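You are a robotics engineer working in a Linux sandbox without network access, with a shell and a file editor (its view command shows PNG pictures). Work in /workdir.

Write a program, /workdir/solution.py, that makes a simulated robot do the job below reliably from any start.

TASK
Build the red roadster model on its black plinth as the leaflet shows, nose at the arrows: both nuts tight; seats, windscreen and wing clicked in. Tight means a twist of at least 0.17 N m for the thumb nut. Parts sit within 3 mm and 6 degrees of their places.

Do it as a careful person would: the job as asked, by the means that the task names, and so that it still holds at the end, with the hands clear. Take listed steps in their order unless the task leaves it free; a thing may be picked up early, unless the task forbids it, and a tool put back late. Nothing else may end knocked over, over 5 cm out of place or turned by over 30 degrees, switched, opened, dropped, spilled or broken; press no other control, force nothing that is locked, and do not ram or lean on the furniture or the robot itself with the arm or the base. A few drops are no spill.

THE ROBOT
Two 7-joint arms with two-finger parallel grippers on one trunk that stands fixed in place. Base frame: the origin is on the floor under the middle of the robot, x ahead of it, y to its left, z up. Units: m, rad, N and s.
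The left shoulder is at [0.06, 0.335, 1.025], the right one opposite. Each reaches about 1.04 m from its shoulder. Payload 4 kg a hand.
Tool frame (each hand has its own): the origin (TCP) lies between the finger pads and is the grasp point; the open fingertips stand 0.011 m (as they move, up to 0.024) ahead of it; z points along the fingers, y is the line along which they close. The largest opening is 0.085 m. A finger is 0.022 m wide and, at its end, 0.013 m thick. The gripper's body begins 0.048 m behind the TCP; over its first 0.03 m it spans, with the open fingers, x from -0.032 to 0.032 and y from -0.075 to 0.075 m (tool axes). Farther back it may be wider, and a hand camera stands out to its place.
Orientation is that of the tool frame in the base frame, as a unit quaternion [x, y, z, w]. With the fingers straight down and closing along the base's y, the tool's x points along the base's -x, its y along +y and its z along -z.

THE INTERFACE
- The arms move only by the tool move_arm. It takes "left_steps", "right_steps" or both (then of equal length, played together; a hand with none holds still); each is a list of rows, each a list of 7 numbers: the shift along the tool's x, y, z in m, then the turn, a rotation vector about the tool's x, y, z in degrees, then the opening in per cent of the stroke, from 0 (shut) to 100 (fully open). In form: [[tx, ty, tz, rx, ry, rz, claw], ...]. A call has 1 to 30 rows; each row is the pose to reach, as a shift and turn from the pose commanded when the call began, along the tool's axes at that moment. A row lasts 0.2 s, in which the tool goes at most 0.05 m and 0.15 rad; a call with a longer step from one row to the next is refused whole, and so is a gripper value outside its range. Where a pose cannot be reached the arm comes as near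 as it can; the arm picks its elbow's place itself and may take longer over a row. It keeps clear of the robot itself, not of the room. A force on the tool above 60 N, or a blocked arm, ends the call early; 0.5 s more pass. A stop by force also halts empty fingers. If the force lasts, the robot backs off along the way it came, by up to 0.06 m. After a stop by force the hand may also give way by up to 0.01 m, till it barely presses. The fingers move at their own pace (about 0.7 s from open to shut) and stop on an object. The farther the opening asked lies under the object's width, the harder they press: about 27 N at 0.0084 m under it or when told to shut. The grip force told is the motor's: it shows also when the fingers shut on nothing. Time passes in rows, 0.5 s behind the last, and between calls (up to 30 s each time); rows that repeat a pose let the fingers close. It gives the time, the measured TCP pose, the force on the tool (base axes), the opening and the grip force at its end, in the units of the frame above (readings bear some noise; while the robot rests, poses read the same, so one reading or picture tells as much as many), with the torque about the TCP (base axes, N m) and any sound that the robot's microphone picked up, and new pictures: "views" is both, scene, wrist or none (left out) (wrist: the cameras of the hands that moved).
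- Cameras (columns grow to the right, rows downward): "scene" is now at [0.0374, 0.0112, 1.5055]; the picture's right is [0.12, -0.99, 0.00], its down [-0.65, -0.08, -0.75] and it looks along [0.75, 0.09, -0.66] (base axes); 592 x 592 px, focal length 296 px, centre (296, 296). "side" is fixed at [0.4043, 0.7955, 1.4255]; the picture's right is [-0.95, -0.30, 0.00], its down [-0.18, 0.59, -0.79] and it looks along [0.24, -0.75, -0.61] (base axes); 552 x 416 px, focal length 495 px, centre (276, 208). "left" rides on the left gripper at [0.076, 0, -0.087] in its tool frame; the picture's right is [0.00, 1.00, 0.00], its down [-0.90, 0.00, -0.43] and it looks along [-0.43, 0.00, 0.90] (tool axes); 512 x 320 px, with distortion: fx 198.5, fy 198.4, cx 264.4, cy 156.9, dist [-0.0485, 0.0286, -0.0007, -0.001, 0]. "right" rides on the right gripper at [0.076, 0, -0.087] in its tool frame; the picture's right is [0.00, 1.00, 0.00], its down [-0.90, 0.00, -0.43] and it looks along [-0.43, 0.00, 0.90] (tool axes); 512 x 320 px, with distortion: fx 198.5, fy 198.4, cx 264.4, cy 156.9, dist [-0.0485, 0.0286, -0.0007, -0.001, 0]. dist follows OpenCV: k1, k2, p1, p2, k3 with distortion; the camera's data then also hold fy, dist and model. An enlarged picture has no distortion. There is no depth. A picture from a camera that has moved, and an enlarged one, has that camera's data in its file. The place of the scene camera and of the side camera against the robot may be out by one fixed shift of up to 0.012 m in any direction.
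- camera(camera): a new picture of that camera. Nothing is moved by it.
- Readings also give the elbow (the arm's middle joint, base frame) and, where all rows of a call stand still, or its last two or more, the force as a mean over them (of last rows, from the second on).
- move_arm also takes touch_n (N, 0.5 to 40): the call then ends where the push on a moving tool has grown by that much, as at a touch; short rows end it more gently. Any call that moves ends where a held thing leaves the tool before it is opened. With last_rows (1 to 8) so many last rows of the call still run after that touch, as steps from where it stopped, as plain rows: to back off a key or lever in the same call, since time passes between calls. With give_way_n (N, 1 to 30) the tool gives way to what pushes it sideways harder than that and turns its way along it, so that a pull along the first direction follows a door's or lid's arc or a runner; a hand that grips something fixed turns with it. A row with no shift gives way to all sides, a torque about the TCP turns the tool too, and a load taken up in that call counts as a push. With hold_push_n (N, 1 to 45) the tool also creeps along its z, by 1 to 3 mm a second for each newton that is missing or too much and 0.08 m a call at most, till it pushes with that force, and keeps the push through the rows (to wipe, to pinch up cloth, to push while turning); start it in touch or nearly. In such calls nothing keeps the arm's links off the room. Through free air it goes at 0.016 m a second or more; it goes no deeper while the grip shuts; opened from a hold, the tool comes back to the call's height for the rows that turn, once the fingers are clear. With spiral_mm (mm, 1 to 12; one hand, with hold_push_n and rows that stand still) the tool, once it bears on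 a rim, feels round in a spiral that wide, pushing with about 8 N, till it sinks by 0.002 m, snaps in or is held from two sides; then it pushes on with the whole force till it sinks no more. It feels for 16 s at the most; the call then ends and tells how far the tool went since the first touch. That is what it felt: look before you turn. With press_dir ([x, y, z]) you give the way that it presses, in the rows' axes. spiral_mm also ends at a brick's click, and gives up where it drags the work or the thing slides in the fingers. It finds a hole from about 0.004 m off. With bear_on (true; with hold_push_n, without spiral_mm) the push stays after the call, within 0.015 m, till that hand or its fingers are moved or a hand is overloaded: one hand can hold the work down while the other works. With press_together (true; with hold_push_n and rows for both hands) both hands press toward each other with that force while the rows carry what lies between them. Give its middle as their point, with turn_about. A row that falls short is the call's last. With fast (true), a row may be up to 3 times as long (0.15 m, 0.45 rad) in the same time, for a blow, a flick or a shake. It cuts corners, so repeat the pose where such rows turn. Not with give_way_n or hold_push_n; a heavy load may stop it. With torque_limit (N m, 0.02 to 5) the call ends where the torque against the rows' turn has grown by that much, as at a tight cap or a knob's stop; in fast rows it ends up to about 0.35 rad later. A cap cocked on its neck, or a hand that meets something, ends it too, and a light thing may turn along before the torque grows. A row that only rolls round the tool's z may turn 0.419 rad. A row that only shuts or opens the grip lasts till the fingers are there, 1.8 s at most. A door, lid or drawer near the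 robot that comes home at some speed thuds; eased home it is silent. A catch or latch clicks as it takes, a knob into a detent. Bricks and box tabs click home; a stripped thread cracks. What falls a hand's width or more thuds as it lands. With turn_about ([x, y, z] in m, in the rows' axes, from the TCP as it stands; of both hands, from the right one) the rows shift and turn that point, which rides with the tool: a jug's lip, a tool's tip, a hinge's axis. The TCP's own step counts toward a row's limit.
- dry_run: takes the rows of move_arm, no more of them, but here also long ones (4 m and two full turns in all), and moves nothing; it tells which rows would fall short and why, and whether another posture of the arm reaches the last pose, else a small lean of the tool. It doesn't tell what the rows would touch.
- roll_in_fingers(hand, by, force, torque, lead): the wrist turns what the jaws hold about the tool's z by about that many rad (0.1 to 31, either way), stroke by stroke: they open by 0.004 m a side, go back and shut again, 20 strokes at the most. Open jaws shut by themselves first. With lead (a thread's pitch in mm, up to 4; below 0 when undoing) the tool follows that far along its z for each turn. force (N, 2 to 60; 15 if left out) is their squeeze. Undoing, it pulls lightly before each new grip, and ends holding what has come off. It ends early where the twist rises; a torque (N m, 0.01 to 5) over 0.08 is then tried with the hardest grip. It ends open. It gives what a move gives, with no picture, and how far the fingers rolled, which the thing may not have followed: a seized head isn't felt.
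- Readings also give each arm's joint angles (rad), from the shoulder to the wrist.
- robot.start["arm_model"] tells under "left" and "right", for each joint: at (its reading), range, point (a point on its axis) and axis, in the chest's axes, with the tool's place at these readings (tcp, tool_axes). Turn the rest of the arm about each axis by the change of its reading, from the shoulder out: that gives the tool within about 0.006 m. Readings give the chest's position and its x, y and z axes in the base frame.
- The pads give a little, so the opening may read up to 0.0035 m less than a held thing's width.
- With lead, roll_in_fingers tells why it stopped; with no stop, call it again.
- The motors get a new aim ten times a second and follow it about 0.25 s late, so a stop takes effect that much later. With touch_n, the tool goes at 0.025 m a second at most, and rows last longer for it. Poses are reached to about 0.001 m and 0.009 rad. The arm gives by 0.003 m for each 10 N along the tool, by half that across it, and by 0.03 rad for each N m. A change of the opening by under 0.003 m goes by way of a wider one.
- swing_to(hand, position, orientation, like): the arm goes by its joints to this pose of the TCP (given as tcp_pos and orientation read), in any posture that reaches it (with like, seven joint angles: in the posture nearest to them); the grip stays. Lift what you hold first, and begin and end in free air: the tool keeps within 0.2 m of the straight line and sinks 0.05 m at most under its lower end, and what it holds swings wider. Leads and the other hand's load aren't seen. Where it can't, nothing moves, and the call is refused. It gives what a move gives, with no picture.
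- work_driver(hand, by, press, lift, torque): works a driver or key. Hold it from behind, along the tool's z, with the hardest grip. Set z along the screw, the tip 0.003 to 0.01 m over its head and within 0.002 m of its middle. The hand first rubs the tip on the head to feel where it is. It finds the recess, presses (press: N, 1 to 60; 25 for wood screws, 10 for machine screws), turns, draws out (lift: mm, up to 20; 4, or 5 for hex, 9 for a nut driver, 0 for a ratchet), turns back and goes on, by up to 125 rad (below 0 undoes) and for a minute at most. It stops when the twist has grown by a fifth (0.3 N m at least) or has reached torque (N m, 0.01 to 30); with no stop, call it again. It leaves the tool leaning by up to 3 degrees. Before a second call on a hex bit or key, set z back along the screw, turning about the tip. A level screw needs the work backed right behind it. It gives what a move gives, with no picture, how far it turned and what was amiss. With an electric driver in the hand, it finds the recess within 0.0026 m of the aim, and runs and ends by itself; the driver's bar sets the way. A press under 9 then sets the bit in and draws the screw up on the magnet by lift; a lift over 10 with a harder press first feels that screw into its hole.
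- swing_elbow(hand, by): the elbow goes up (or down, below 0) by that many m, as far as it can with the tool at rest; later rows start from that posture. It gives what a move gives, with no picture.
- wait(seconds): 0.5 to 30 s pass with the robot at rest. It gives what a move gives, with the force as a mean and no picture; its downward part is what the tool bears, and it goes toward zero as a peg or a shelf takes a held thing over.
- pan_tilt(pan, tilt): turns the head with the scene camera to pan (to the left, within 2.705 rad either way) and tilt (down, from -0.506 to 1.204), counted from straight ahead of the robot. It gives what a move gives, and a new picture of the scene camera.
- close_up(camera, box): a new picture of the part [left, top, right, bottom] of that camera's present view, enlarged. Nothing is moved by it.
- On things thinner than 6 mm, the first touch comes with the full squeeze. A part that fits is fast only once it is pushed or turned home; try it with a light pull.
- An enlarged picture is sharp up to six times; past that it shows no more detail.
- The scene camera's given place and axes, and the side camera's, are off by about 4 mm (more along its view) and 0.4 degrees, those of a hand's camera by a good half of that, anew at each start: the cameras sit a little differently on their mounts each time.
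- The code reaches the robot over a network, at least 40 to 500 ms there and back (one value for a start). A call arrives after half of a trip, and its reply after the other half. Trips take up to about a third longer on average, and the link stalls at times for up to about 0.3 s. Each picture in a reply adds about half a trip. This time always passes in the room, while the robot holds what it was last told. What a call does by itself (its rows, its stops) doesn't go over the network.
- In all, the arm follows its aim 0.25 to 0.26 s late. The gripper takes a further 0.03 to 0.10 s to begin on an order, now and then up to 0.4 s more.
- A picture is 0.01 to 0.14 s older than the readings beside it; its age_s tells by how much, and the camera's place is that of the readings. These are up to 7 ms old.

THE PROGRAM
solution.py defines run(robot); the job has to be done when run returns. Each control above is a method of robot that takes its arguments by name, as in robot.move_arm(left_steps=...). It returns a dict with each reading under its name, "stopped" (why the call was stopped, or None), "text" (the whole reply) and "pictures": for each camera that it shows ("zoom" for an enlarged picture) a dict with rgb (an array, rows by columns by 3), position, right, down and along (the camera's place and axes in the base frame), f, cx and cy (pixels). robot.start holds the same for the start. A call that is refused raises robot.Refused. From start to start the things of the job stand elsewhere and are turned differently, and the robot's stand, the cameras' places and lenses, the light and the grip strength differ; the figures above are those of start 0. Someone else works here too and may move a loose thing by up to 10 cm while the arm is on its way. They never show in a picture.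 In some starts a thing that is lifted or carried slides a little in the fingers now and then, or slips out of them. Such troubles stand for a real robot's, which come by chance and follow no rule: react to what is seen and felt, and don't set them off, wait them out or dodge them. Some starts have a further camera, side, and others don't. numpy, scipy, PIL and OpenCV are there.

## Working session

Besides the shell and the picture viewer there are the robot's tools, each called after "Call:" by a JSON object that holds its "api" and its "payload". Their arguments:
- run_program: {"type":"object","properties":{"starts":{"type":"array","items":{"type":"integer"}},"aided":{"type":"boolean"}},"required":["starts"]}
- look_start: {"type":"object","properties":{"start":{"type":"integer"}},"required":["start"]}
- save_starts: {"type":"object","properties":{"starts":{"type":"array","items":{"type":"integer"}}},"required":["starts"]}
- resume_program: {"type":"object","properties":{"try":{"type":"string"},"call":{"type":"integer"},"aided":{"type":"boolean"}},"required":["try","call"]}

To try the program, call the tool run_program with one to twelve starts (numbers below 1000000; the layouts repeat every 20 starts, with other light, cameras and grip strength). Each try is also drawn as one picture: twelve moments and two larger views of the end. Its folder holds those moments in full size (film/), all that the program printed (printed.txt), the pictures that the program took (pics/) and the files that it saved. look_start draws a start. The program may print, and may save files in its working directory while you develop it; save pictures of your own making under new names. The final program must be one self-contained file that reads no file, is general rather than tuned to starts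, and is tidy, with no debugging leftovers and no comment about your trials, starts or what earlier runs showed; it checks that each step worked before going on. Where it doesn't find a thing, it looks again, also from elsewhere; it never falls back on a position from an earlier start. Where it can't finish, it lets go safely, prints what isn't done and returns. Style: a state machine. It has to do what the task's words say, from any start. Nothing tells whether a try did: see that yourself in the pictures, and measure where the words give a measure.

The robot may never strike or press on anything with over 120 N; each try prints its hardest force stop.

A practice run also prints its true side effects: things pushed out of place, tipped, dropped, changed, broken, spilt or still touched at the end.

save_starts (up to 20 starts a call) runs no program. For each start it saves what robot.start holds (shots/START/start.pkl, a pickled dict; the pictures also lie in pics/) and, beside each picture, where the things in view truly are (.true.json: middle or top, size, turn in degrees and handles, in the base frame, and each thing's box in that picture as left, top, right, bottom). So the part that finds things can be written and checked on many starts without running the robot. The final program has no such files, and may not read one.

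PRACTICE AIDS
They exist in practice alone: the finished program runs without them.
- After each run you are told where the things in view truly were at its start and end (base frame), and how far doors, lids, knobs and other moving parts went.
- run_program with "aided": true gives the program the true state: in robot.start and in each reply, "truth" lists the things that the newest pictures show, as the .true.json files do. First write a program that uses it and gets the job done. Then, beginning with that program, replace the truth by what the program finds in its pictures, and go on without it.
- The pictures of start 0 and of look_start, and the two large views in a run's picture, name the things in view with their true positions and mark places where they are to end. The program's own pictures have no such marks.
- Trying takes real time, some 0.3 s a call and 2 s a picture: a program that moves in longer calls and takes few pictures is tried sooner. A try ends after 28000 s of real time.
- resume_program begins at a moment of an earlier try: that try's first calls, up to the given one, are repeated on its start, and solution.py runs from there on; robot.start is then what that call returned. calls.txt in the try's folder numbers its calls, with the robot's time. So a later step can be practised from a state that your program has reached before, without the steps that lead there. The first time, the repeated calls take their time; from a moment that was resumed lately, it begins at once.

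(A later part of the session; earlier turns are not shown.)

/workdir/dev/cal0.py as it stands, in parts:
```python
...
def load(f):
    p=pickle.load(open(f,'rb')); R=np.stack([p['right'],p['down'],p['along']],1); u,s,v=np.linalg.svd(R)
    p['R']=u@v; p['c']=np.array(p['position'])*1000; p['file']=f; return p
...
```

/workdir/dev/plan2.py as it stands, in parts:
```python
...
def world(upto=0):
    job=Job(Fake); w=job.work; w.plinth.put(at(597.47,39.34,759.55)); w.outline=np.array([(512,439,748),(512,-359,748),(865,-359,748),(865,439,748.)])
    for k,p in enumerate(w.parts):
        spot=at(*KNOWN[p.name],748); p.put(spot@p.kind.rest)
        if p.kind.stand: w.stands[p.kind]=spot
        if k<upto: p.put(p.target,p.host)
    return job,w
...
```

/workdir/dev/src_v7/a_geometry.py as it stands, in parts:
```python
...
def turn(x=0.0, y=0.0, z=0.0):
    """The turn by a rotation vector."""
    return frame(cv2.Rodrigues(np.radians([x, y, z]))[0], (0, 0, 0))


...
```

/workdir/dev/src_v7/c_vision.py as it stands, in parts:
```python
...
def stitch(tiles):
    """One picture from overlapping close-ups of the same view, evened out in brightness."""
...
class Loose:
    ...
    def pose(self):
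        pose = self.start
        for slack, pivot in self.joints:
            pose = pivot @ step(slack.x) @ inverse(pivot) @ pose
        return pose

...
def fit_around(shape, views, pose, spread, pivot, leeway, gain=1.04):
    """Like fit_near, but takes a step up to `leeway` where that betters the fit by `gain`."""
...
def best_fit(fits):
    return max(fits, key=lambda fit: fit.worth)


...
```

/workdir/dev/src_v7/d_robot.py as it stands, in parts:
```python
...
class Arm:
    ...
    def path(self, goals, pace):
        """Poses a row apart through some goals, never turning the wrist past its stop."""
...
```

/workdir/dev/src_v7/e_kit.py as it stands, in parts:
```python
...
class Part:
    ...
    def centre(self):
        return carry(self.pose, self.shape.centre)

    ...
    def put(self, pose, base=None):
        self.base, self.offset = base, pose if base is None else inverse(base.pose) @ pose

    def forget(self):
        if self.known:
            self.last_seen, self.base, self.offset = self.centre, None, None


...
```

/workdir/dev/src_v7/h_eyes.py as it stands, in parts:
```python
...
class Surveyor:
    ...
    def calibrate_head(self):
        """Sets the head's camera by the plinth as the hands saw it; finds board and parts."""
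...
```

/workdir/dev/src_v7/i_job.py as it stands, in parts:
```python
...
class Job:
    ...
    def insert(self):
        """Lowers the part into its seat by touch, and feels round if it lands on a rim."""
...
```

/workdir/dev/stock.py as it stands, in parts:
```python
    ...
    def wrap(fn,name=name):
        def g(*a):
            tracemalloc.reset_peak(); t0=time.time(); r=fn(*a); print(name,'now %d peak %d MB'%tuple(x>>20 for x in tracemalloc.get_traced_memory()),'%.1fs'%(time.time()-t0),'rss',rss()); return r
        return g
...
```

```bash
cd /workdir; cat src/h_eyes.py
```

```text
# ---------------------------------------------------------------------------------------------
# Looking
# ---------------------------------------------------------------------------------------------

def overhead_vantages(arm, point):
    """Poses from which an arm's camera looks steeply down on a point."""
    for twist, tilt in itertools.product(range(-120, 121, 20), range(-40, 41, 10)):
        yaw = heading(point - arm.shoulder) + twist
        yield arm.vantage(point, yaw, tilt, 250, yaw)


def side_vantages(arm, point):
    """Poses from which an arm's camera looks across at a point, from that arm's side."""
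    for swing, tilt, distance in itertools.product(range(-60, 61, 15), (62, 48), (310, 345, 380)):
        bearing = arm.side * 90 + swing
        tools = [arm.vantage(point, bearing, tilt, distance, bearing + way * skew, -way * 0.65)
                 for way in (1, -1) for skew in (90, 60)]
        yield from sorted(filter(arm.reaches, tools), key=arm.strain)[:1]


def mean_score(bodies):
    met = sum(body.score * body.count for body in bodies)
    return met / (sum(body.count for body in bodies) + 1)


def nearby(place, others):
    """How many of some places lie close to one, seen from above."""
    return sum(np.linalg.norm((place - other)[:2]) < 35 for other in others)


class Surveyor:
    """Takes the cameras where they see well, and keeps what is known of the things up to date."""

    def __init__(self, work):
        self.work, self.first_sight, self.visits = work, None, collections.defaultdict(list)

    def view(self, camera, points, detail):
        """A view of some points that knows what may stand in its way."""
        view = camera.look(points, detail)
        view.screens = self.work.things()
        for arm in self.work.arms:
            view.screens += arm.hand()[:1 if arm.camera is camera else 2]
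        return view

    def look(self, camera, part, margin, *also):
        """A view of where a part is expected, and also of some other poses of it."""
        corners = [carry(pose, part.shape.around(margin)) for pose in (part.pose, *also)]
        return self.view(camera, np.vstack(corners), 2.6 if part.shape.size.max() < 200 else 1.9)

    def look_over(self, camera, low, high, detail):
        """A view of the space between two corners, with its colours sorted out."""
        view = self.view(camera, list(itertools.product(*zip(low, high))), detail)
        spots, room = self.work.spots()
        view.colours = colours(view, spots[room > 12])
        return view

    def find_plinth(self):
        """Turns the head about until it sees the plinth; the arrows tell where the nose goes."""
        plinth, head = self.work.plinth, self.work.head
        for tilt, pan in itertools.product((45, 25), (0, 40, -40)):
            for guess in dark_slabs(head.turn_to(pan, tilt), *plinth.shape.size[:2]):
                views, fits = [head.camera.look(carry(guess, plinth.shape.around(30)), 1.7)], []
                for pose in (guess, guess @ turn(z=180)):
                    for reach in (10, 4, 2):
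                        fit = fit_near(plinth.shape, views, pose, (9, 9, 9, 0, 0, 2), pose, reach)
                        pose = fit.pose
                    fits.append(fit)
                best = best_fit(fits)
                if best.worth > LOOKS_RIGHT:
                    return plinth.put(best.pose)
        raise Setback("the plinth is nowhere to be seen")

    def calibrate_hands(self):
        """Looks at the plinth from several sides with each hand, to learn how its camera sits."""
        work, plinth, views = self.work, self.work.plinth, []
        mounts, fit = [arm.camera.mount for arm in work.arms], Body(plinth.shape, plinth.pose)
        for arm in work.arms:
            work.park(work.other(arm))
            ends = sorted(carry(plinth.pose, [(80, 0, 0), (-80, 0, 0)]),
                          key=lambda end: np.linalg.norm(end - arm.shoulder))
            for end, twist, tilt in ((0, -100, 32), (1, -30, -15), (0, 40, 8), (1, 110, 32)):
                yaw = heading(ends[end] - arm.shoulder) + arm.side * twist
                poses = (arm.vantage(ends[end], yaw, less, 255, yaw)
                         for less in range(tilt, -60, -4))
                pose = next(filter(arm.reaches, poses), None)
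                if pose is None:
                    continue
                work.travel(arm, pose)
                corners = carry(plinth.pose, plinth.shape.around(12 if views else 30))
                views.append(self.view(arm.camera, corners, 1.7))
                if len(views) == 1:
                    fit = fit_around(plinth.shape, views, plinth.pose, (5, 5, 5, 0, 0, 2),
                                     plinth.pose, (26, 26, 16, 0, 0, 2))
                else:
                    slack = Slack(10, 10, 10, 0, 0, 2)
                    fit = Body(plinth.shape, plinth.pose, (slack, plinth.pose))
                    for reach in (7, 2):
                        align([fit], views, [slack, *mounts], reach)
                plinth.put(fit.pose)
        if fit.worth < LOOKS_RIGHT:
            raise Setback("the hands' cameras don't make out the plinth")

    def calibrate_head(self):
        """Sets the head's camera by the plinth as the hands saw it; finds board and parts."""
        work, plinth, camera = self.work, self.work.plinth, self.work.head.camera
        view = self.look(camera, plinth, 30)
        found = fit_around(plinth.shape, [view], plinth.pose, (9, 9, 9, 0, 0, 1), plinth.pose,
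                           (26, 26, 0, 0, 0, 0))
        true_pose = plinth.pose @ inverse(found.pose) @ view.pose
        camera.mount.x = as_step(inverse(view.start) @ true_pose)
        for reach in (4, 2):
            align([Body(plinth.shape, plinth.pose)], [view], [camera.mount], reach)
        surroundings = carry(plinth.pose, plinth.shape.around((400, 400, 0)))
        work.outline = board_outline(camera.look(surroundings, 0.8), plinth)
        self.first_sight = impression(self.take_stock())

    def take_stock(self):
        """Gives the head's view, having checked the loose parts and looked for the missing."""
        work = self.work
        for arm in work.arms:
            work.park(arm)
        low, high = work.outline.min(axis=0), work.outline.max(axis=0)
        view = self.look_over(work.head.camera, low - (70, 220, 0), high + (70, 220, 60), 1.6)
        for part in work.parts:
            if part.known and not part.fitted:
                fit = self.measure_lying(part, [view], 3)
                if fit.count > 60 and fit.score < (0.3 if part.kind.stand else LOOKS_RIGHT):
                    part.forget()
        while True:
            missing = [part for part in work.parts if not part.known]
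            kinds = dict.fromkeys(part.kind for part in missing)
            view.screens = work.things(*kinds)
            for kind, fit in find_upright(kinds, view, low, high):
                part = next((one for one in missing if one.kind is kind and not one.known), None)
                if part and not crowded(fit.shape, fit.pose, view, 3):
                    part.put(fit.pose @ kind.rest)
                    if kind.stand:
                        work.stands.setdefault(kind, fit.pose)
                    view.screens.append((fit.shape, fit.pose))
            if not any(part.known for part in missing):
                view.screens = work.things()
                return view

    def likely_places(self, part):
        """Where a missing part may lie: as the head finds it, at a stray blot, or as last seen.

        Places that were looked at for it before come last.
        """
        work, visits = self.work, self.visits[part]
        view = self.take_stock()
        origin = work.plinth.centre if part.last_seen is None else part.last_seen
        places = [part.centre] if part.known else []
        part.forget()
        view.screens = work.things() + [piece for arm in work.arms for piece in arm.hand()]
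        shape = part.shape if part.kind in work.stands else part.kind.laid_out
        odd = view.on_level(strays(view, self.first_sight, shape, work.outline), work.board + 10)
        odd = [place for place in odd if work.beside_board(place) < 230][:3]
        near = any(np.linalg.norm((place - origin)[:2]) < 200 for place in odd[:1])
        for place in odd[:near] + [origin] + odd[near:]:
            places += [] if nearby(place, places) else [place]
        for place in sorted(places, key=lambda place: nearby(place, visits)):
            visits.append(place)
            yield place

    def look_for(self, part, place):
        """Looks round a place from two sides, and tells whether the part is there."""
        work, views, eye = self.work, [], None
        point = np.r_[place[:2], work.board + 20]
        arm = min(work.arms, key=lambda arm: np.linalg.norm(point - arm.shoulder))
        low, high = search_box(part.shape, point)
        rim = np.array([0.5, 0.5, 0]) * part.shape.size.max()
        work.park(work.other(arm))
        while len(views) < 2 and self.step_aside(arm, point, eye):
            views.append(self.look_over(arm.camera, low - rim, high + rim, 2.2))
            views[-1].screens.append(work.slab())
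            eye = arm.camera.pose[:3, 3]
        if not views:
            return False
        fit = self.measure_seated(part, views, part.target)
        if fit.worth < 0.65:
            fit = best_fit([fit, find_anyhow(part.kind, views, low, high)])
        if fit.worth > LOOKS_RIGHT:
            part.put(part.kind.righted(fit.pose))
            part.seen = fit.seen
        return part.known

    def step_aside(self, arm, point, eye):
        """Takes a camera to where it sees a point well apart from another eye, if there is room."""
        def gain(place):
            spread = 0 if eye is None else np.linalg.norm(bend(place - point, eye - point))
            hidden = any(shape.hides(carry(inverse(at), [point]), carry(inverse(at), place))
                         for shape, at in self.work.things())
            return min(spread / 45, 1) - hidden - np.linalg.norm(bend(place - point, UP)) / 200

        return self.take_best(arm, overhead_vantages(arm, point), gain)

    def witness(self, arm, part, pose, eye, *vantages):
        """Takes a camera to where it adds most to what another eye tells of a part at a pose."""
        screens = self.work.things(part) + self.work.other(arm).hand()
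        point = carry(pose, part.shape.centre)
        known = part.shape.information(pose, eye, screens[:-1]) + 0.2 * np.eye(6)

        def gain(place):
            return np.linalg.slogdet(known + part.shape.information(pose, place, screens))[1] / 2

        return self.take_best(arm, [tool for some in vantages for tool in some(arm, point)], gain)

    def take_best(self, arm, tools, gain):
        """Goes to that pose, of those clear of everything, where the camera's place gains most."""
        work, choices = self.work, []
        points = np.vstack([fingers_shape(FULLY_OPEN).hull, palm_shape().skin])
        for tool in filter(arm.reaches, tools):
            hand = carry(tool, points)
            gaps = (shape.gap(carry(inverse(at), hand)).min()
                    for shape, at in work.other(arm).hand())
            if hand[:, 2].min() > work.board + 75 and all(gap > 65 for gap in gaps):
                choices.append((arm.strain(tool) / 2 - gain((tool @ arm.camera.eye)[:3, 3]), tool))
        for _, tool in sorted(choices, key=lambda choice: choice[0]):
            if work.room(tool, FULLY_OPEN, work.things()) > 5:
                work.travel(arm, tool)
                return True
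        return False

    def measure_lying(self, part, views, leeway, swing=0):
        """Fits a part within some mm of where it is expected, or swung round from there."""
        pivot = shift(*part.centre) @ turn(z=heading(part.pose[:3, 0]))
        pose = pivot @ turn(z=swing) @ inverse(pivot) @ part.pose
        yaw = 0 if part.thread else min(np.degrees(2 * leeway / part.shape.size.max()), 20)
        lean = 6 if part.kind.stand else 0
        return fit_around(part.shape, views, pose, (3, 3, 0.4, 0.4, 0.4 + lean / 2, yaw), pivot,
                          (leeway, leeway, 0, 0, lean, yaw))

    def locate(self, part, views):
        """Measures a part where it lies, and those of its neighbours that show as well."""
        swings = (0, 180) if part.kind.turns == 1 else (0,)
        fit = best_fit(self.measure_lying(part, views, 12, swing) for swing in swings)
        if fit.worth < LOOKS_RIGHT:
            part.forget()
            raise Setback("it isn't where it was")
        part.put(fit.pose)
        for other in self.work.parts:
            if other.known and other.base is None and other is not part:
                pivot = shift(*other.centre)
                fit = fit_near(other.shape, views, other.pose, (1, 1, 0.1, 0, 0, 0.5), pivot)
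                if fit.count > 150 and fit.score > 0.65:
                    other.put(fit.pose)

    def measure_held(self, part, views):
        """Fits a part that may have slid or turned in the fingers."""
        arm = part.base
        pivot = arm.pose @ shift(z=fingertip(arm.opening) - 8)
        fit = fit_around(part.shape, views, part.pose, (3, 0.5, 3, 0.8, 4, 0.8), pivot,
                         (15, 0, 15, 0, 14, 0))
        if fit.worth < LOOKS_RIGHT:
            askew = fit_around(part.shape, views, fit.pose, (3, 1.5, 3, 4, 4, 1.5), pivot,
                               (4, 0, 5, 14, 3, 3))
            fit = askew if askew.worth > LOOKS_RIGHT + 0.05 else fit
        if fit.worth < LOOKS_RIGHT - 0.05:
            raise Setback("it can't be made out in the fingers")
        return fit

    def measure_seated(self, part, views, pose):
        """Fits a part that should rest on the car in about some pose."""
        return fit_around(part.shape, views, pose, (2, 2, 3, 2, 2, 2),
                          pose @ shift(*part.shape.centre), (3, 3, 8, 0, 0, 0), 1.09)

    def measure_car(self, part, views, fit):
        """Fits the car and, against it, a part that is on its way there."""
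        plinth = self.work.plinth
        bodies = self.fit_car(views, part, fit)
        if mean_score(bodies.values()) < 0.4:
            shifted = fit_around(plinth.shape, views, plinth.pose, (3, 3, 0.3, 0, 0, 1),
                                 plinth.pose, (25, 25, 0, 0, 0, 4))
            if shifted.worth > LOOKS_RIGHT:
                plinth.put(shifted.pose)
            bodies = self.fit_car(views, part, fit)
        if mean_score(bodies.values()) < 0.3:
            raise Setback("the car isn't where it was")
        for each, body in bodies.items():
            each.put(body.pose, each.host)
        part.put(fit.pose, part.base)
        part.seen = fit.seen
        return bodies

    def fit_car(self, views, part=None, *fits):
        """Fits the plinth and all that is on it but for some part, along with some other fits."""
        bodies, slacks = {}, [slack for fit in fits for slack, _ in fit.joints]
        for each in (self.work.plinth, *self.work.parts):
            if each.host is None:
                slack, start, joints = Slack(1, 1, 0.3, 0.03, 0.03, 0.3), each.pose, []
            elif each.fitted and each is not part and each.host in bodies:
                slack = Slack(0.3, 0.3, 0.3, 0.15, 0.15, 0.3)
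                start, joints = bodies[each.host].start @ each.seat, bodies[each.host].joints
            else:
                continue
            bodies[each] = Body(each.shape, start, (slack, start), *joints)
            slacks.append(slack)
        for view in views:
            slacks.append(Slack(0.35, 0.35, 0.35, 0, 0, 0))
            view.joints.append((slacks[-1], shift()))
        align([*fits, *bodies.values()], views, slacks, 2.0)
        return bodies

    def look_round_car(self):
        """Looks at the whole car with each hand in turn, and names the parts that aren't there."""
        work, views, eye, gone = self.work, [], None, []
        corners = carry(work.plinth.pose @ shift(z=25), work.plinth.shape.around((0, 0, 30)))
        for arm in work.arms:
            work.park(work.other(arm))
            if self.step_aside(arm, work.plinth.centre + 100 * UP, eye):
                views.append(self.view(arm.camera, corners, 2.2))
                eye = arm.camera.pose[:3, 3]
        for part, body in self.fit_car(views).items():
            if part.host in gone or (part.host and body.count > 100 and body.score < 0.2):
                gone.append(part)
        return gone
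```

```bash
cd /workdir; cat src/f_search.py
```

```text
# ---------------------------------------------------------------------------------------------
# Finding things
# ---------------------------------------------------------------------------------------------

# Each colour, lit and shaded, against the board's wood: logs of lightness, red/green, blue/green.
TINTS = np.array([(WOOD, 0.05, 0, 0), (WOOD, -0.3, 0.02, -0.03), (GREY, 0.05, -0.13, 0.26),
                  (GREY, -0.25, -0.08, 0.2), (DARK, -0.75, -0.13, 0.27), (DARK, -1.2, 0, 0.1),
                  (RED, -0.75, 1.25, 0.2), (RED, -1, 0.7, 0), (RED, -0.3, 0.5, 0.25),
                  (ORANGE, -0.3, 0.28, -0.24), (ORANGE, -0.9, 0.3, -0.3),
                  (BROWN, -0.2, 0.11, -0.07), (BROWN, -0.9, 0.18, -0.08)])
PITCH = 3.0


def colours(view, bare):
    """The colour of each pixel, judged against bare spots of the board, or else the grey table."""
    logs = np.log(cv2.GaussianBlur(view.rgb.astype(np.float32), (0, 0), 1.0) + 6)
    tints = logs @ np.float32([[0.1, 1, 0], [0.1, -1, -1], [0.1, 0, 1]])
    uv = view.project(bare)
    samples = (TINTS[:, 1:] * (0.3, 1, 1)).astype(np.float32)
    if view.shows(uv).sum() > 10:
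        tints -= np.median(sample(tints, uv[view.shows(uv)]), axis=0)
    else:
        tints -= np.median(tints, axis=(0, 1)) - samples[TINTS[:, 0] == GREY][0]
    names, halves = TINTS[:, 0].astype(np.uint8), (samples ** 2).sum(axis=1) / 2
    return np.array([names[np.argmax(row @ samples.T - halves, axis=1)] for row in tints])


def grown(mask, pixels):
    disc = cv2.getStructuringElement(cv2.MORPH_ELLIPSE, (2 * int(abs(pixels) + 0.5) + 1,) * 2)
    return (cv2.dilate if pixels > 0 else cv2.erode)(mask.astype(np.uint8), disc) > 0


def blots(mask):
    """The outlines of the patches of a mask, largest first."""
    found = cv2.findContours(mask.astype(np.uint8), cv2.RETR_EXTERNAL, cv2.CHAIN_APPROX_SIMPLE)[0]
    return [contour[:, 0] for contour in sorted(found, key=cv2.contourArea, reverse=True)]


def patches(mask, gap):
    """The middles of the patches of a mask, largest first; a patch may have gaps."""
    numbers = cv2.connectedComponents(grown(mask, gap / 2).astype(np.uint8))[1][mask]
    pixels, areas = np.argwhere(mask)[:, ::-1], np.bincount(numbers)
    return np.reshape([pixels[numbers == number].mean(axis=0)
                       for number in np.argsort(-areas) if areas[number] > 60], (-1, 2))


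def dark_slabs(view, length, width):
    """The poses of all level dark rectangles in a view, if they have a given size."""
    light, eye = view.rgb.mean(axis=2), view.pose[:3, 3]
    for share in (0.5, 0.4, 0.62, 0.3, 0.75):
        thin = 0.012 * view.f
        for blot in blots(grown(grown(light < share * np.median(light), -thin), thin))[:8]:
            rim = view.on_level(blot, eye[2] - 1000)[:, :2].astype(np.float32)
            middle, sides, angle = cv2.minAreaRect(rim)
            scale = length / max(*sides, 1)
            if (0.4 < scale < 1.3 and 0.9 < scale * min(sides) / width < 1.2
                    and cv2.contourArea(rim) > 0.8 * np.prod(sides)):
                top = eye + scale * np.r_[middle - eye[:2], -1000]
                yield shift(*top) @ turn(z=angle + 90 * (sides[1] > sides[0]))


def expected_colours(view):
    """The colours that the known things would give a view, on a ground of wood."""
    expected = np.full(view.colours.shape, WOOD, np.uint8)
    solids = [(carry(pose, solid.points), solid.colour)
              for thing, pose in view.screens for solid in thing.solids]
    for points, colour in sorted(solids, key=lambda solid: solid[0][:, 2].max()):
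        rim = cv2.convexHull(view.project(points).clip(-9999, 9999).astype(np.int32))
        cv2.fillConvexPoly(expected, rim, colour)
    return expected


def unexplained(view, shape, scale):
    """Where a view has the colours of a shape, and no known thing accounts for them.

    A chrome rod shows as a thin grey or dark streak.
    """
    expected = expected_colours(view)
    odd = np.any([(view.colours == colour) & ~grown(np.isin(expected, (colour, CHROME)), 4 * scale)
                  for colour in shape.paints or (GREY, DARK)], axis=0)
    return odd if shape.paints else odd & ~grown(grown(odd, -6 * scale), 8 * scale)


def telling_core(shape, pose):
    """The core of a turned shape, but for where a chrome rod is so steep that it mirrors wood."""
    core = carry(pose, shape.core)
    if shape.paints:
        return core
    ways = core[:, None] - core
    lengths = np.linalg.norm(ways, axis=2)
    return core[~np.any((abs(lengths - 12) < 4) & (abs(ways[..., 2]) > 0.8 * lengths), axis=1)]


def impression(view):
    """A view's blurred tones, and where known things cover it."""
    tones = np.log(cv2.GaussianBlur(view.rgb.astype(np.float32), (0, 0), 1.5) + 15)
    return tones, grown(expected_colours(view) != WOOD, 8)


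def strays(view, before, shape, outline):
    """The pixels at which a shape may lie that isn't known, the likeliest first.

    On the board that is wherever its colours show. Beside it, where anything may stand, the view
    must also differ from the impression of an earlier one in the same window.
    """
    (now, hidden), (then, once_hidden) = impression(view), before
    changed = abs(now - then - np.median(now - then, axis=(0, 1))).max(axis=2) > 0.2
    board = np.zeros(hidden.shape, np.uint8)
    cv2.fillConvexPoly(board, view.project(outline).astype(np.int32), 1)
    odd = grown(board, -12) | (grown(grown(changed, -1), 1) & ~once_hidden)
    return patches(odd & unexplained(view, shape, 1.6) & ~hidden, shape.size.max() / 2)


def attitudes(shape, downs, turns=1, pitch=PITCH):
    """The turns that bring one of a shape's directions down, with any heading."""
    count = int(np.ceil(np.pi * shape.size.max() / (1.3 * pitch) / turns))
    tilts = [turn(*bend(down + (1e-4, 0, 0), -UP)) for down in np.array(downs, float)]
    headings = [turn(z=360 * k / count / turns) for k in range(count)]
    return (yaw @ tilt for tilt in tilts for yaw in headings)


def stable_sides(shape):
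    """The directions that point down when a shape lies freely on a level."""
    planes = ConvexHull(shape.hull).equations
    normals, heights = planes[:, :3], -planes @ np.r_[shape.core.mean(axis=0), 1]
    lowest = np.where(normals @ normals.T > 0.85, heights, np.inf).argmin(axis=1)
    return normals[lowest == np.arange(len(normals))]


def all_sides(count=300):
    z = np.linspace(-1, 1, count)
    around = np.arange(count) * np.pi * (3 - np.sqrt(5))
    return np.c_[np.sqrt(1 - z * z) * np.cos(around), np.sqrt(1 - z * z) * np.sin(around), z]


def crowded(shape, pose, view, error):
    """Whether a shape would take up the room of a thing known in a view."""
    return any(overlap(shape, pose, thing, at, error)
               for thing, at in view.screens if not (thing.slotted and pose[2, 2] > 0.8))


def carve(shape, views, ground, levels, pitch):
    """For a grid of points at some levels, how well the views allow a shape's colours there."""
    hint = np.zeros((*ground.shape[:2], len(levels)), np.float32)
    middle = ground.mean(axis=(0, 1)) + (levels[0] + 45) * UP
    for view in views:
        scale = view.f / np.linalg.norm(view.pose[:3, 3] - middle)
        blur = pitch * scale / 1.5
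        own = grown(unexplained(view, shape, scale), blur).astype(np.float32)
        chart = np.where(grown(view.colours != WOOD, blur), own, -1) / 2
        for k, level in enumerate(levels):
            hint[..., k] += sample(chart, view.project(ground + level * UP))[..., 0] + 0.5
    return hint / len(views)


def placings(shape, views, turns, low, high, pitch):
    """For each of some turns of a shape, the places at which its core keeps to its colours.

    Space is carved by these colours in all views. Yields, square by square of the board, the
    shares of the core that lie in what is left, the turn, and the places.
    """
    rim = np.linalg.norm(shape.size) * np.array([0.5, 0.5, 0]) + 3 * pitch
    axes = [np.arange(a, b, pitch) for a, b in zip(low - rim, high + rim + (0, 0, 2 * rim[0]))]
    ground = np.concatenate(np.meshgrid(*axes[:2], 0, indexing="ij"), axis=2)
    hint = carve(shape, views, ground, axes[2][:int(150 / pitch)], pitch)
    inside = np.all((ground[..., :2] >= low[:2]) & (ground[..., :2] <= high[:2]), axis=2)
    spots = np.flatnonzero(inside[..., None] & maximum_filter(hint > 0.7, 5))
    strides, levels = np.array(hint.strides) // hint.itemsize, axes[2][spots % hint.shape[2]]
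    for pose in turns:
        core = telling_core(shape, pose)
        anchor = core[np.linalg.norm(core - carry(pose, shape.centre), axis=1).argmin()]
        pose = shift(*-anchor) @ pose
        under = carry(pose, shape.hull)[:, 2].min()
        heights = levels + under
        left = spots[(heights >= low[2] - pitch / 2) & (heights < high[2] + pitch / 2)]
        total = np.zeros(len(left), np.float32)
        for k, offset in enumerate(np.rint((core - anchor) / pitch).astype(int) @ strides):
            total = total + hint.take(left + offset, mode="clip")
            keep = total >= 0.8 * k - 0.6
            left, total = left[keep], total[keep]
            if not len(left):
                break
        places = low - rim + pitch * np.stack(np.unravel_index(left, hint.shape), axis=1)
        places[:, 2] = np.clip(places[:, 2] + under, low[2], high[2]) - under
        squares = (places[:, :2] // 100) @ (1, 100)
        for own in (squares == square for square in np.unique(squares)):
            yield total[own] / len(core), pose, places[own].astype(np.float32)


def scan(shape, views, turns, low, high, count, pitch=PITCH):
    """The likeliest poses, by colours and then by edges, of a shape between two corners.

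    The corners bound its middle on the level, and its underside in height.
    """
    groups, found, ratings = placings(shape, views, turns, low, high, pitch), [], []
    for shares, pose, places in heapq.nlargest(900, groups, key=lambda group: group[0].max()):
        poses = np.tile(pose, (len(places), 1, 1))
        poses[:, :3, 3] += places
        middle, rating = poses[shares.argmax()], np.zeros(len(poses))
        for view in views:
            edges = view.edges(shape, middle, 150)
            if len(edges.index) >= 10:
                rating += view.rate(edges, middle, poses, pitch) / (edges.weight.sum() + 5)
        best = np.argsort(-rating * shares)[:10]
        found.append(poses[best])
        ratings.append((rating * shares)[best])
    best = distinct(np.vstack(found), np.concatenate(ratings), shape, 5 * count, 8) if found else []
    free = (pose for pose in best if not crowded(shape, pose, views[0], 2 * pitch))
    return itertools.islice(free, count)


def board_outline(view, plinth):
    """The corners of the board, which is the wood that shows round the plinth."""
    level = plinth.pose @ inverse(plinth.kind.rest)
    ring = carry(level, (plinth.shape.skin * (1.08, 1.2, 0))[plinth.shape.skin[:, 2] < 0])
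    wood = grown(grown(colours(view, ring) == WOOD, -3), 3)
    numbers = cv2.connectedComponents(wood.astype(np.uint8))[1]
    touched = np.bincount(numbers[view.cells(np.eye(4)[None], ring)].ravel()) > len(ring) / 20
    board = wood & np.isin(numbers, np.flatnonzero(touched))
    rim = view.on_level(np.vstack(blots(board)), level[2, 3])
    corners = cv2.boxPoints(cv2.minAreaRect(rim[:, :2].astype(np.float32)))
    return np.c_[corners, np.full(4, level[2, 3])]


def find_upright(kinds, view, low, high):
    """Fits of some kinds of parts as they may stand on the board, the most telling first."""
    fits = []
    for kind in kinds:
        shape = kind.laid_out
        for pose in scan(shape, [view], attitudes(shape, [-UP], kind.turns), low, high, 6):
            fit = fit_near(shape, [view], pose, (4, 4, 0.1, 0.05, 0.05, 4), pose, 3.5)
            if fit.worth > 0.5:
                fits.append((kind, fit))
    return sorted(fits, key=lambda found: -(found[1].score - 0.45) * found[1].count)


def search_box(shape, point):
    """The corners between which to look for a shape that may have fallen near a point."""
    half = max(70, shape.size.max() / 2.5)
    return point - (half, half, 32), point + (half, half, 70)


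def find_anyhow(kind, views, low, high):
    """The best fit of a kind of part that may stand, lie on a side or lean on something."""
    shape, best = kind.shape, Body(kind.shape, np.eye(4))
    coarse = max(PITCH, shape.size.max() / 36)
    for downs, pitch in (([-UP], PITCH), (stable_sides(shape), coarse), (all_sides(), coarse)):
        for pose in scan(shape, views, attitudes(shape, downs, 1, pitch), low, high, 10, pitch):
            for reach in (pitch + 2, 2.0):
                middle = pose @ shift(*shape.centre)
                fit = fit_near(shape, views, pose, (4, 4, 4, 6, 6, 6), middle, reach)
                pose = fit.pose
            if (fit.worth > 1.03 * best.worth and carry(pose, shape.hull)[:, 2].min() > low[2] - 3
                    and not crowded(shape, pose, views[0], 3)):
                best = fit
        if best.worth > 0.7:
            break
    return best
```

```bash
cd /workdir; python3 dev/stock.py 020_start133 1; echo; cat src/d_robot.py | sed -n 1,110p; sed -n 1,40p src/a_geometry.py
```

```text
imports 134
world 134
4
stitch now 15 peak 85 MB 0.8s rss 227
colours now 47 peak 79 MB 0.2s rss 227
find_upright now 88 peak 131 MB 81.0s rss 283
find_upright now 81 peak 81 MB 0.0s rss 283
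(592, 2258, 3) rss 283
floor pan [743.2  39.6 763.5]; front wheel set [766.2 392.8 769.9]; rear wheel set [606.  392.5 769.9]; dashboard [ 733.7 -176.3  769.5]; centre console [ 629.4 -210.2  760.6]; left seat [ 559.6 -184.8  773.6]; right seat [ 559.7 -252.7  773.6]; bonnet [563.1 288.8 762.8]; rear deck [656.1 288.9 762.9]; front nut [ 618.2 -320.1  753.2]; rear nut [ 556.2 -319.9  753.2]; left flank [836.5 207.4 774.6]; right flank [ 838.7 -128.4  774.6]; windscreen [ 733.8 -246.1  766. ]; wing [ 733.5 -315.2  764.9]; roll hoop [746.5 289.1 767.8]; 


# ---------------------------------------------------------------------------------------------
# The robot
# ---------------------------------------------------------------------------------------------

FULLY_OPEN = 85.0
WRIST_TO_TCP, UPPER_ARM, FOREARM = 309.5, 421.0, 314.0
LONGEST_REACH, WIDEST_TWIST, SHARPEST_BEND = 727.0, 140.0, 108.0
HANGING = turn(x=180)


class Setback(Exception):
    """A step has not worked out."""


class Link:
    """The robot's controls and latest readings, and what was heard of the catches.

    `catches` is how many of them hold, and `snapped` tells that one has taken lately.
    """

    def __init__(self, robot):
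        self.robot, self.readings, self.catches, self.snapped = robot, dict(robot.start), 0, False

    def call(self, control, **arguments):
        try:
            reply = getattr(self.robot, control)(**arguments)
        except self.robot.Refused as refusal:
            raise Setback(f"{control} was refused: {refusal}") from refusal
        self.readings.update(reply)
        heard = reply.get("heard") or ""
        snaps = heard.count("snap") + heard.count("click")
        self.catches += snaps - heard.count("pop")
        self.snapped |= snaps > 0
        return reply


class Camera:
    """A camera that rides on something; `mount` is how far its given pose is off."""

    def __init__(self, link, name, carrier, doubt):
        picture = link.readings["pictures"][name]
        self.link, self.name, self.carrier = link, name, carrier
        self.eye = inverse(carrier.pose) @ camera_pose(picture)
        self.mount = Slack(*np.repeat(doubt, 3))
        self.f, self.centre = picture["f"], np.array([picture["cx"], picture["cy"]])
        self.bulge = picture.get("dist", (0, 0))[:2]
        self.size = np.array(picture["rgb"].shape[1::-1])

    @property
    def pose(self):
        return self.carrier.pose @ self.eye @ step(self.mount.x)

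    def look(self, points, detail):
        """A view of some points with at least `detail` pixels to the mm, if the lens allows."""
        local = carry(inverse(self.pose), points)
        depth = np.maximum(local[:, 2:], 30.0)
        rays = local[:, :2] / depth
        off = np.minimum((rays ** 2).sum(1, keepdims=True), 2.0)
        uv = rays * (1 + self.bulge[0] * off + self.bulge[1] * off ** 2) * self.f + self.centre
        low, high = uv.min(0).clip(0, self.size - 20), uv.max(0).clip(20, self.size)
        extent = np.maximum(high - low, 1) / self.size
        counts = np.ceil(extent * np.clip(detail * np.median(depth) / self.f, 1, 5.5) - 0.02)
        counts = np.maximum(counts, 1).astype(int)
        span = self.size * np.clip(np.max(extent / (0.94 * counts + 0.06)), 1 / 6, 1)
        tiles = []
        for place in itertools.product(*map(range, counts)):
            middle = (low + high) / 2 + 0.94 * span * (place - (counts - 1) / 2)
            corner = (middle - span / 2).clip(0, self.size - span)
            window = [int(round(edge)) for edge in (*corner, *(corner + span))]
            reply = self.link.call("close_up", camera=self.name, box=window)
            tiles.append(reply["pictures"]["zoom"])
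        return View(stitch(tiles), self.mount)


class Head:
    """The head with the scene camera."""

    def __init__(self, link):
        self.link, self.pose = link, camera_pose(link.readings["pictures"]["scene"])
        self.camera = Camera(link, "scene", self, (6.0, 0.4))

    def turn_to(self, pan, tilt):
        """Turns the head, and gives its whole view."""
        reply = self.link.call("pan_tilt", pan=float(np.radians(pan)), tilt=float(np.radians(tilt)))
        self.pose = camera_pose(reply["pictures"]["scene"])
        return View(reply["pictures"]["scene"], self.camera.mount)


def bend(a, b):
    """The shortest turn from one direction to another, as a rotation vector."""
    axis = np.cross(a, b)
    return unit(axis) * np.degrees(np.arctan2(np.linalg.norm(axis), np.dot(a, b)))


def attitude(pose):
    """A tool's lean from hanging straight down, as a rotation vector, and the heading of its x."""
    lean = bend(-UP, pose[:3, 2])
    return lean, heading(turn(*-lean)[:3, :3] @ pose[:3, 0])


def tool_pose(position, lean, yaw):
    return shift(*position) @ turn(*lean) @ turn(z=yaw) @ HANGING


def wrapped(angle):
    return (angle + 180) % 360 - 180


"""Builds the roadster model on its plinth.

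Every part is known by its shape alone. The head camera proposes where a part lies, a hand
camera measures it by fitting the shape's edges, and the same fit tells how the part sits in
the fingers, where its place on the car is, and whether it has arrived there.

Lengths are in mm and angles in degrees. A pose is a 4 x 4 matrix. The frame of every part is
that of the car: x to the nose, y to the car's left, z up.
"""
import collections
import enum
import functools
import heapq
import itertools
from dataclasses import dataclass, field, replace

import cv2
import numpy as np
from scipy.ndimage import distance_transform_edt, maximum_filter
from scipy.spatial import ConvexHull
from scipy.spatial.transform import Rotation

# ---------------------------------------------------------------------------------------------
# Poses
# ---------------------------------------------------------------------------------------------

UP = np.array([0.0, 0.0, 1.0])


def unit(v):
    v = np.asarray(v, float)
    return v / np.maximum(np.linalg.norm(v, axis=-1, keepdims=True), 1e-12)


def frame(axes, origin):
    pose = np.eye(4)
    pose[:3, :3], pose[:3, 3] = axes, origin
    return pose
```

```bash
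cd /workdir; cat dev/regress.py; cat dev/build.py; cat dev/off.py | head -40; head -40 dev/plan2.py; df -h /workdir | tail -1
```

```text
"""replays find_anyhow on the dumped views of searches that found their part"""
import sys,time,re,os,resource; sys.path.insert(0,'/workdir/dev')
from plan2 import *
import off
cv2.setNumThreads(1)
def cases():
    for log in sorted(glob.glob('/workdir/runs/01[6-9]_*/log.txt')+glob.glob('/workdir/runs/02*/log.txt')):
        d=os.path.dirname(log)
        for m in re.finditer(r'^  f(\d+)_(\S+)_search (.+?) (\d\.\d\d)/(\d+) moved \[(.*)\]',open(log).read(),re.M):
            six=np.array(m[6].split(),float)
            if six[0]>300 and float(m[4])>0.55:
                f='%s/f%03d_%s_search'%(d,int(m[1])-1,m[2])
                if os.path.exists(f+'_1.pkl'): yield f,m[3],float(m[4]),six
def views_of(f):
    views=[loadv(f+'_%d.pkl'%k)[0] for k in (0,1)]
    job,w=world(0); w.things=lambda *a: views[0].screens; spots,room=w.spots()
    for v in views: v.colours=colours(v,spots[room>12]); v.screens.append(w.slab())
    return views
if __name__=='__main__':
    part,of=int(sys.argv[1]),int(sys.argv[2]); pat=sys.argv[3] if len(sys.argv)>3 else ''
    for n,(f,kind,score,six) in enumerate(c for c in cases() if re.search(pat,c[0])):
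        if n%of!=part: continue
        views=views_of(f); k=KINDS[kind]; truth=step(six); c=carry(truth,k.shape.centre)
        point=np.r_[c[:2]+np.random.default_rng(n).uniform(-35,35,2),768.]; low,high=search_box(k.shape,point)
        t0=time.time(); b=find_anyhow(k,views,low,high)
        print(f[14:],'%.2f -> %.2f'%(score,b.score),'off %.1f'%np.linalg.norm(carry(b.pose,k.shape.centre)-c),'%.0fs'%(time.time()-t0),resource.getrusage(resource.RUSAGE_SELF).ru_maxrss>>10,flush=True)
"""python3 dev/build.py [tail files...]: concatenates src/* (and dev tails) into solution.py"""
import sys,glob,re
def source():
    s=''
    for f in sorted(glob.glob('/workdir/src/[a-z]_*')):
        t=open(f).read()
        if f.endswith('.tpl'): t=t.replace('$','')
        s+=t
    return s
if __name__=='__main__':
    s=source()
    for f in sys.argv[1:]: s+='\n\n'+open('/workdir/dev/'+f).read()
    compile(s,'solution.py','exec'); open('/workdir/solution.py','w').write(s); print(len(s.splitlines()),'lines')
"""offline helpers: the program's namespace, and views dumped by log.py"""
import sys,pickle,glob,numpy as np,cv2
sys.path.insert(0,'/workdir/dev'); import build
exec(compile(build.source(),'sol','exec'),globals())
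np.set_printoptions(precision=2,suppress=True,linewidth=200)
PL,PARTS=roadster(); SHAPES={p.kind.name:p.shape for p in (PL,*PARTS)}; SHAPES.update({p.kind.name+' stand':p.kind.stand for p in PARTS if p.kind.stand})
KINDS={p.kind.name:p.kind for p in (PL,*PARTS)}
def shp(n): return SHAPES[n] if n in SHAPES else palm_shape() if n=='palm' else fingers_shape(round(n))
def loadv(f):
    d=pickle.load(open(f,'rb')); g=d['given']; m=Slack(*[2.5]*3,*[0.3]*3); m.x=as_step(d['mount'])
    v=View(dict(rgb=cv2.imdecode(d['png'],1),f=d['f'],cx=d['centre'][0]+.5,cy=d['centre'][1]+.5,right=g[:3,0],down=g[:3,1],along=g[:3,2],position=g[:3,3]/1000),m)
    v.screens=[(shp(n),p) for n,p in d['screens']]; return v,d
def overlay(view, items, name):
    im = np.ascontiguousarray(np.clip(view.rgb, 0, 255).astype(np.uint8))
    for k, (shape, pose) in enumerate(items):
        e = view.edges(shape, pose)
        if not len(e.index): continue
        for p, r in zip(view.project(carry(pose, e.points)), e.rim):
            cv2.circle(im, tuple(int(round(a * 16)) for a in p), 8, ((0, 255, 0) if r else (0, 200, 255)) if k == 0 else (255, 0, 255), -1, cv2.LINE_AA, 4)
    cv2.imwrite(name, im[..., ::-1])
import sys,time; sys.path.insert(0,'/workdir/dev')
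from off import *
def at(x,y,z): return shift(x,y,z)@turn(z=90)
KNOWN = {'floor pan': (743.4, 39.7), 'front wheel set': (606.5, 393.3), 'rear wheel set': (766.5, 393.3), 'dashboard': (732.9, -172.65),
         'centre console': (629, -210.7), 'left seat': (559, -185.4), 'right seat': (559, -253.4), 'bonnet': (563.5, 292.66),
         'rear deck': (656.65, 288.8), 'front nut': (618, -320.8), 'rear nut': (556, -320.8), 'left flank': (882.55, 208.5),
         'right flank': (792.1, -127.5), 'windscreen': (732.9, -238.7), 'wing': (733, -315.65), 'roll hoop': (746.3, 289.5)}
class Fake: start=pickle.load(open('/workdir/shots/0/start.pkl','rb'))
def world(upto=0):
    job=Job(Fake); w=job.work; w.plinth.put(at(597.47,39.34,759.55)); w.outline=np.array([(512,439,748),(512,-359,748),(865,-359,748),(865,439,748.)])
    for k,p in enumerate(w.parts):
        spot=at(*KNOWN[p.name],748); p.put(spot@p.kind.rest)
        if p.kind.stand: w.stands[p.kind]=spot
        if k<upto: p.put(p.target,p.host)
    return job,w
if __name__=='__main__':
    job,w=world()
    for p in w.parts:
        t0=time.time(); g=job.plan.best_grasp(p); job.part,job.grasp=p,g
        hs=np.arange(p.depth+12,120,3); h=next(h for h in hs if all(clearance(p.shape,p.target@shift(*p.berth,h),*t)>=10 for t in w.things(p)))
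        print(p.name,g.arm.name,'%.2f'%g.cost,g.grip.at,g.grip.play,g.cant,attitude(p.pose@g.entry)[0].round(),'stand-off %.0f'%apart(w.stand_off(g.arm,p.pose@g.entry),p.pose@g.entry)[0],'hover',h,'%.1fs'%(time.time()-t0))
        p.put(p.target,p.host)
/dev/vda        252G  8.7G   73G  11% /
```

```bash
cd /workdir; for s in 142 143 144 145 146 147 148 149 150 151 152 153; do echo -n "$s: "; sed -n 1,75p runs/022_start$s/calls.txt | awk '{printf "%s", substr($4,1,1)}'; echo; done; sed -n 45,70p runs/022_start151/calls.txt; ls runs/022_start150/pics | tail -24; dmesg 2>/dev/null | grep -i -E "oom|killed" | tail
```

```text
142: mmpccmccccmccccmccccmccmmccccmccccmccccmccccmccccccccccccccccmccccmmmmmmmcc
143: mmpccmccccmccccmccccmccccmmccccmccccmccccmccmccccccccccccmccccmmmmmmccccccc
144: mmpccmccccmccccmccccmccmmccccmccccmccccmccmccccccccccccccccmccccmccccccccmc
145: mmpccmccccmccccmccccmccmmccccmccccmccccmccmccccccccccccccccmccccmmmmmmmcccc
146: mmpccmccccmccccmccccmccccmmccccmccccmccccmccmccccccccccccccccccmccccmmmmmmm
147: mmpccmccccmccccmccccmccccmmccccmccccmccccmccmccccccccccccccccmccccmmmmmmccc
148: mmpccmccccmccccmccccmccmmccccmccccmccccmccmccccccccccccmccccmmmmmmmcccccccc
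149: mmpccmccccmccccmccccmcmmccccmccccmccccmccmccccccccccccmccccmmmmmmmccccccccc
150: mmpccmccccmccccmccccmccmmccccmccccmccccmccmcccccccccccccccccc
151: mmpccmccccmccccmccccmccccmmccccmccccmccccmccmccccccccccccmccccmmmmmmccccccc
152: mmpccmccccmccccmccccmccccmmccccmccccmccccmccmccccccccccccmccccmmmmmmccccccc
153: mmpccmccccmccccmccccmccccmmccccmccccmccccmccmccccccccccccccccmccccmmmmmmmcc
45 71.5 s move_arm
46 71.6 s close_up
47 71.8 s close_up
48 73.5 s close_up
49 73.7 s close_up
50 73.9 s close_up
51 74.1 s close_up
52 74.3 s close_up
53 74.5 s close_up
54 76.6 s close_up
55 76.8 s close_up
56 77.1 s close_up
57 77.3 s close_up
58 111.6 s move_arm
59 111.7 s close_up
60 111.9 s close_up
61 112.1 s close_up
62 112.4 s close_up
63 121.5 s move_arm
64 125.0 s move_arm
65 126.7 s move_arm
66 129.2 s move_arm
67 132.9 s move_arm
68 140.8 s move_arm
69 141.0 s close_up
70 141.2 s close_up
061_zoom.json
061_zoom.png
062_zoom.json
062_zoom.png
063_zoom.json
063_zoom.png
064_zoom.json
064_zoom.png
066_zoom.json
066_zoom.png
067_zoom.json
067_zoom.png
068_zoom.json
068_zoom.png
069_zoom.json
069_zoom.png
070_zoom.json
070_zoom.png
071_zoom.json
071_zoom.png
072_zoom.json
072_zoom.png
073_zoom.json
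073_zoom.png
```

```bash
cd /workdir; python3 - <<'E'
import json,glob
for s in (150,146,142,151):
    print(s)
    for j in sorted(glob.glob(f'runs/022_start{s}/pics/0*_zoom.json')):
        k=int(j.split('/')[-1][:3]); d=json.load(open(j))
        if 45<=k<=80 and d['position'][2]>1.4: print('  ',k,round(d['f']),round(d['cx']),round(d['cy']),end=';')
    print()
E
cat runs/022_start150/pics/073_zoom.json
```

```text
150
   55 1745 664 91;   56 1727 108 93;   57 847 868 328;   58 847 868 -229;   59 847 311 328;   60 847 311 -229;   61 847 -246 328;   62 847 -246 -229;   63 1727 1471 428;   64 1727 1471 -126;   66 1745 924 429;   67 1727 918 -126;   68 1727 365 428;   69 1727 365 -126;   70 1727 -191 428;   71 1727 -191 -126;   72 1745 -755 429;   73 1727 -744 -126;
146
   56 1780 667 90;   57 1780 111 90;   58 868 863 332;   59 872 868 -226;   60 868 309 332;   61 868 309 -223;   62 868 -245 332;   63 868 -245 -223;   64 1744 1503 440;   65 1762 1516 -118;   66 1744 950 440;   67 1744 950 -114;   68 1744 396 440;   69 1762 397 -118;   70 1744 -155 440;   71 1762 -160 -118;   72 1744 -706 440;   73 1762 -716 -118;
142
   55 1573 652 108;   56 1573 96 108;   57 811 906 342;   58 811 906 -213;   59 811 352 342;   60 811 352 -213;   61 811 -207 342;   62 811 -207 -213;   63 1403 1195 456;   64 1403 1195 -99;   65 1416 640 458;   66 1416 640 -102;   67 1416 81 458;   68 1416 81 -102;   69 1416 -479 458;   70 1416 -479 -102;
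151
   56 1385 646 133;   57 1371 90 134;   58 808 927 342;   59 808 927 -215;   60 808 370 342;   61 808 370 -215;   62 808 -187 342;   63 808 -187 -215;   64 1357 1225 184;   66 1344 662 185;   67 1344 106 185;   68 1357 -456 184;
{"position": [0.0346, 0.0001, 1.4994], "right": [0.0014, -1.0, 0.0], "down": [-0.7081, -0.001, -0.7061], "along": [0.7061, 0.001, -0.7081], "f": 1727.3, "cx": -744.5, "cy": -125.6, "age_s": 0.069}
```

```bash
cd /workdir; grep -n "grain\|slopes\|\.strength\|\.rgb\|impression\|first_sight" src/*.py | grep -v "^src/c_vision"; cat dev/sub.py
cat > dev/stock2.py <<'E'
"""replays the head's stock-taking on the tiles of an unlogged run; prints time and memory"""
import sys,time,json,resource,tracemalloc; sys.path.insert(0,'/workdir/dev')
rss=lambda: resource.getrusage(resource.RUSAGE_SELF).ru_maxrss>>10
import build,os
if os.environ.get('SRC'):
    import glob as _g
    build.source=lambda: ''.join(open(f).read() for f in sorted(_g.glob(os.environ['SRC']+'/[a-z]_*')))
from plan2 import *
import off
from PIL import Image
cv2.setNumThreads(1)
def groups(run):
    out=[]; last=None
    for j in sorted(glob.glob(run+'/pics/0*_zoom.json')):
        k=int(j.split('/')[-1][:3]); d=json.load(open(j))
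        if 40<=k<=85 and d['position'][2]>1.4:
            d['rgb']=np.array(Image.open(j[:-4]+'png').convert('RGB'))
            if last is None or abs(d['f']/last-1)>0.3: out.append([])
            out[-1].append(d); last=d['f']
    return out
P,B,T=groups('/workdir/runs/'+sys.argv[1])[:3]
job,w=world(0); cam=w.head.camera
for p in w.parts: p.forget()
w.stands.clear(); w.park=lambda arm: None
todo=[P,B,T]
cam.look=lambda pts,detail: View(off.stitch(todo.pop(0)),cam.mount)
v=View(off.stitch(P),cam.mount)
fits=[fit_around(w.plinth.shape,[v],q,(9,9,9,0,0,1),q,(40,40,0,0,0,0)) for q in (w.plinth.pose,w.plinth.pose@turn(z=180))]
w.plinth.put(best_fit(fits).pose); del v
TR=len(sys.argv)>2 and tracemalloc.start()
if len(sys.argv)>2:
  for name in ('stitch','View','colours','find_upright','impression'):
    def wrap(fn,name=name):
        def g(*a):
            tracemalloc.reset_peak(); t0=time.time(); r=fn(*a); print(name,'now %d peak %d MB'%tuple(x>>20 for x in tracemalloc.get_traced_memory()),'%.1fs'%(time.time()-t0),'rss',rss()); return r
        return g
    setattr(off,name,wrap(getattr(off,name)))
View=off.View
t0=time.time(); r0=rss(); job.eyes.calibrate_head(); print(sys.argv[1],len(T),'tiles, rss',r0,'->',rss(),'%.0fs'%(time.time()-t0))
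print('; '.join('%s %s'%(p.name,p.known and p.centre.round(1)) for p in w.parts))
E
python3 dev/stock2.py 022_start150 1
```

```text
src/f_search.py:18:    logs = np.log(cv2.GaussianBlur(view.rgb.astype(np.float32), (0, 0), 1.0) + 6)
src/f_search.py:51:    light, eye = view.rgb.mean(axis=2), view.pose[:3, 3]
src/f_search.py:96:def impression(view):
src/f_search.py:98:    tones = np.log(cv2.GaussianBlur(view.rgb.astype(np.float32), (0, 0), 1.5) + 15)
src/f_search.py:106:    must also differ from the impression of an earlier one in the same window.
src/f_search.py:108:    (now, hidden), (then, once_hidden) = impression(view), before
src/h_eyes.py:37:        self.work, self.first_sight, self.visits = work, None, collections.defaultdict(list)
src/h_eyes.py:117:        self.first_sight = impression(self.take_stock())
src/h_eyes.py:158:        odd = view.on_level(strays(view, self.first_sight, shape, work.outline), work.board + 10)
def sub(path, *pairs):
    path='/workdir/'+path; s=open(path).read()
    for a,b in pairs:
        assert s.count(a)==1,(path,a,s.count(a)); s=s.replace(a,b)
    open(path,'w').write(s)
stitch now 7 peak 44 MB 0.2s rss 180
View now 23 peak 47 MB 0.1s rss 180
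stitch now 57 peak 159 MB 1.4s rss 306
View now 101 peak 169 MB 0.2s rss 313
colours now 103 peak 150 MB 0.2s rss 313
stitch now 72 peak 242 MB 3.5s rss 385
View now 147 peak 260 MB 0.4s rss 397
colours now 150 peak 229 MB 0.3s rss 397
find_upright now 261 peak 317 MB 61.8s rss 468
find_upright now 254 peak 254 MB 0.0s rss 468
impression now 294 peak 329 MB 0.2s rss 487
022_start150 10 tiles, rss 180 -> 487 69s
floor pan [739.6  34.2 765.9]; front wheel set [603.8 387.6 772.3]; rear wheel set [763.7 387.2 772.3]; dashboard [ 729.4 -181.7  771.9]; centre console [ 625.  -215.2  762.9]; left seat [ 555.2 -257.5  776. ]; right seat [ 555.5 -189.6  776. ]; bonnet [560.5 284.1 765.2]; rear deck [653.5 283.8 765.3]; front nut [ 551.5 -324.8  755.5]; rear nut [ 613.5 -325.   755.5]; left flank [833.5 201.6 776.9]; right flank [ 834.4 -134.1  777. ]; windscreen [ 729.4 -251.5  768.4]; wing [ 728.9 -320.7  767.3]; roll hoop [743.7 283.6 770.2]
```

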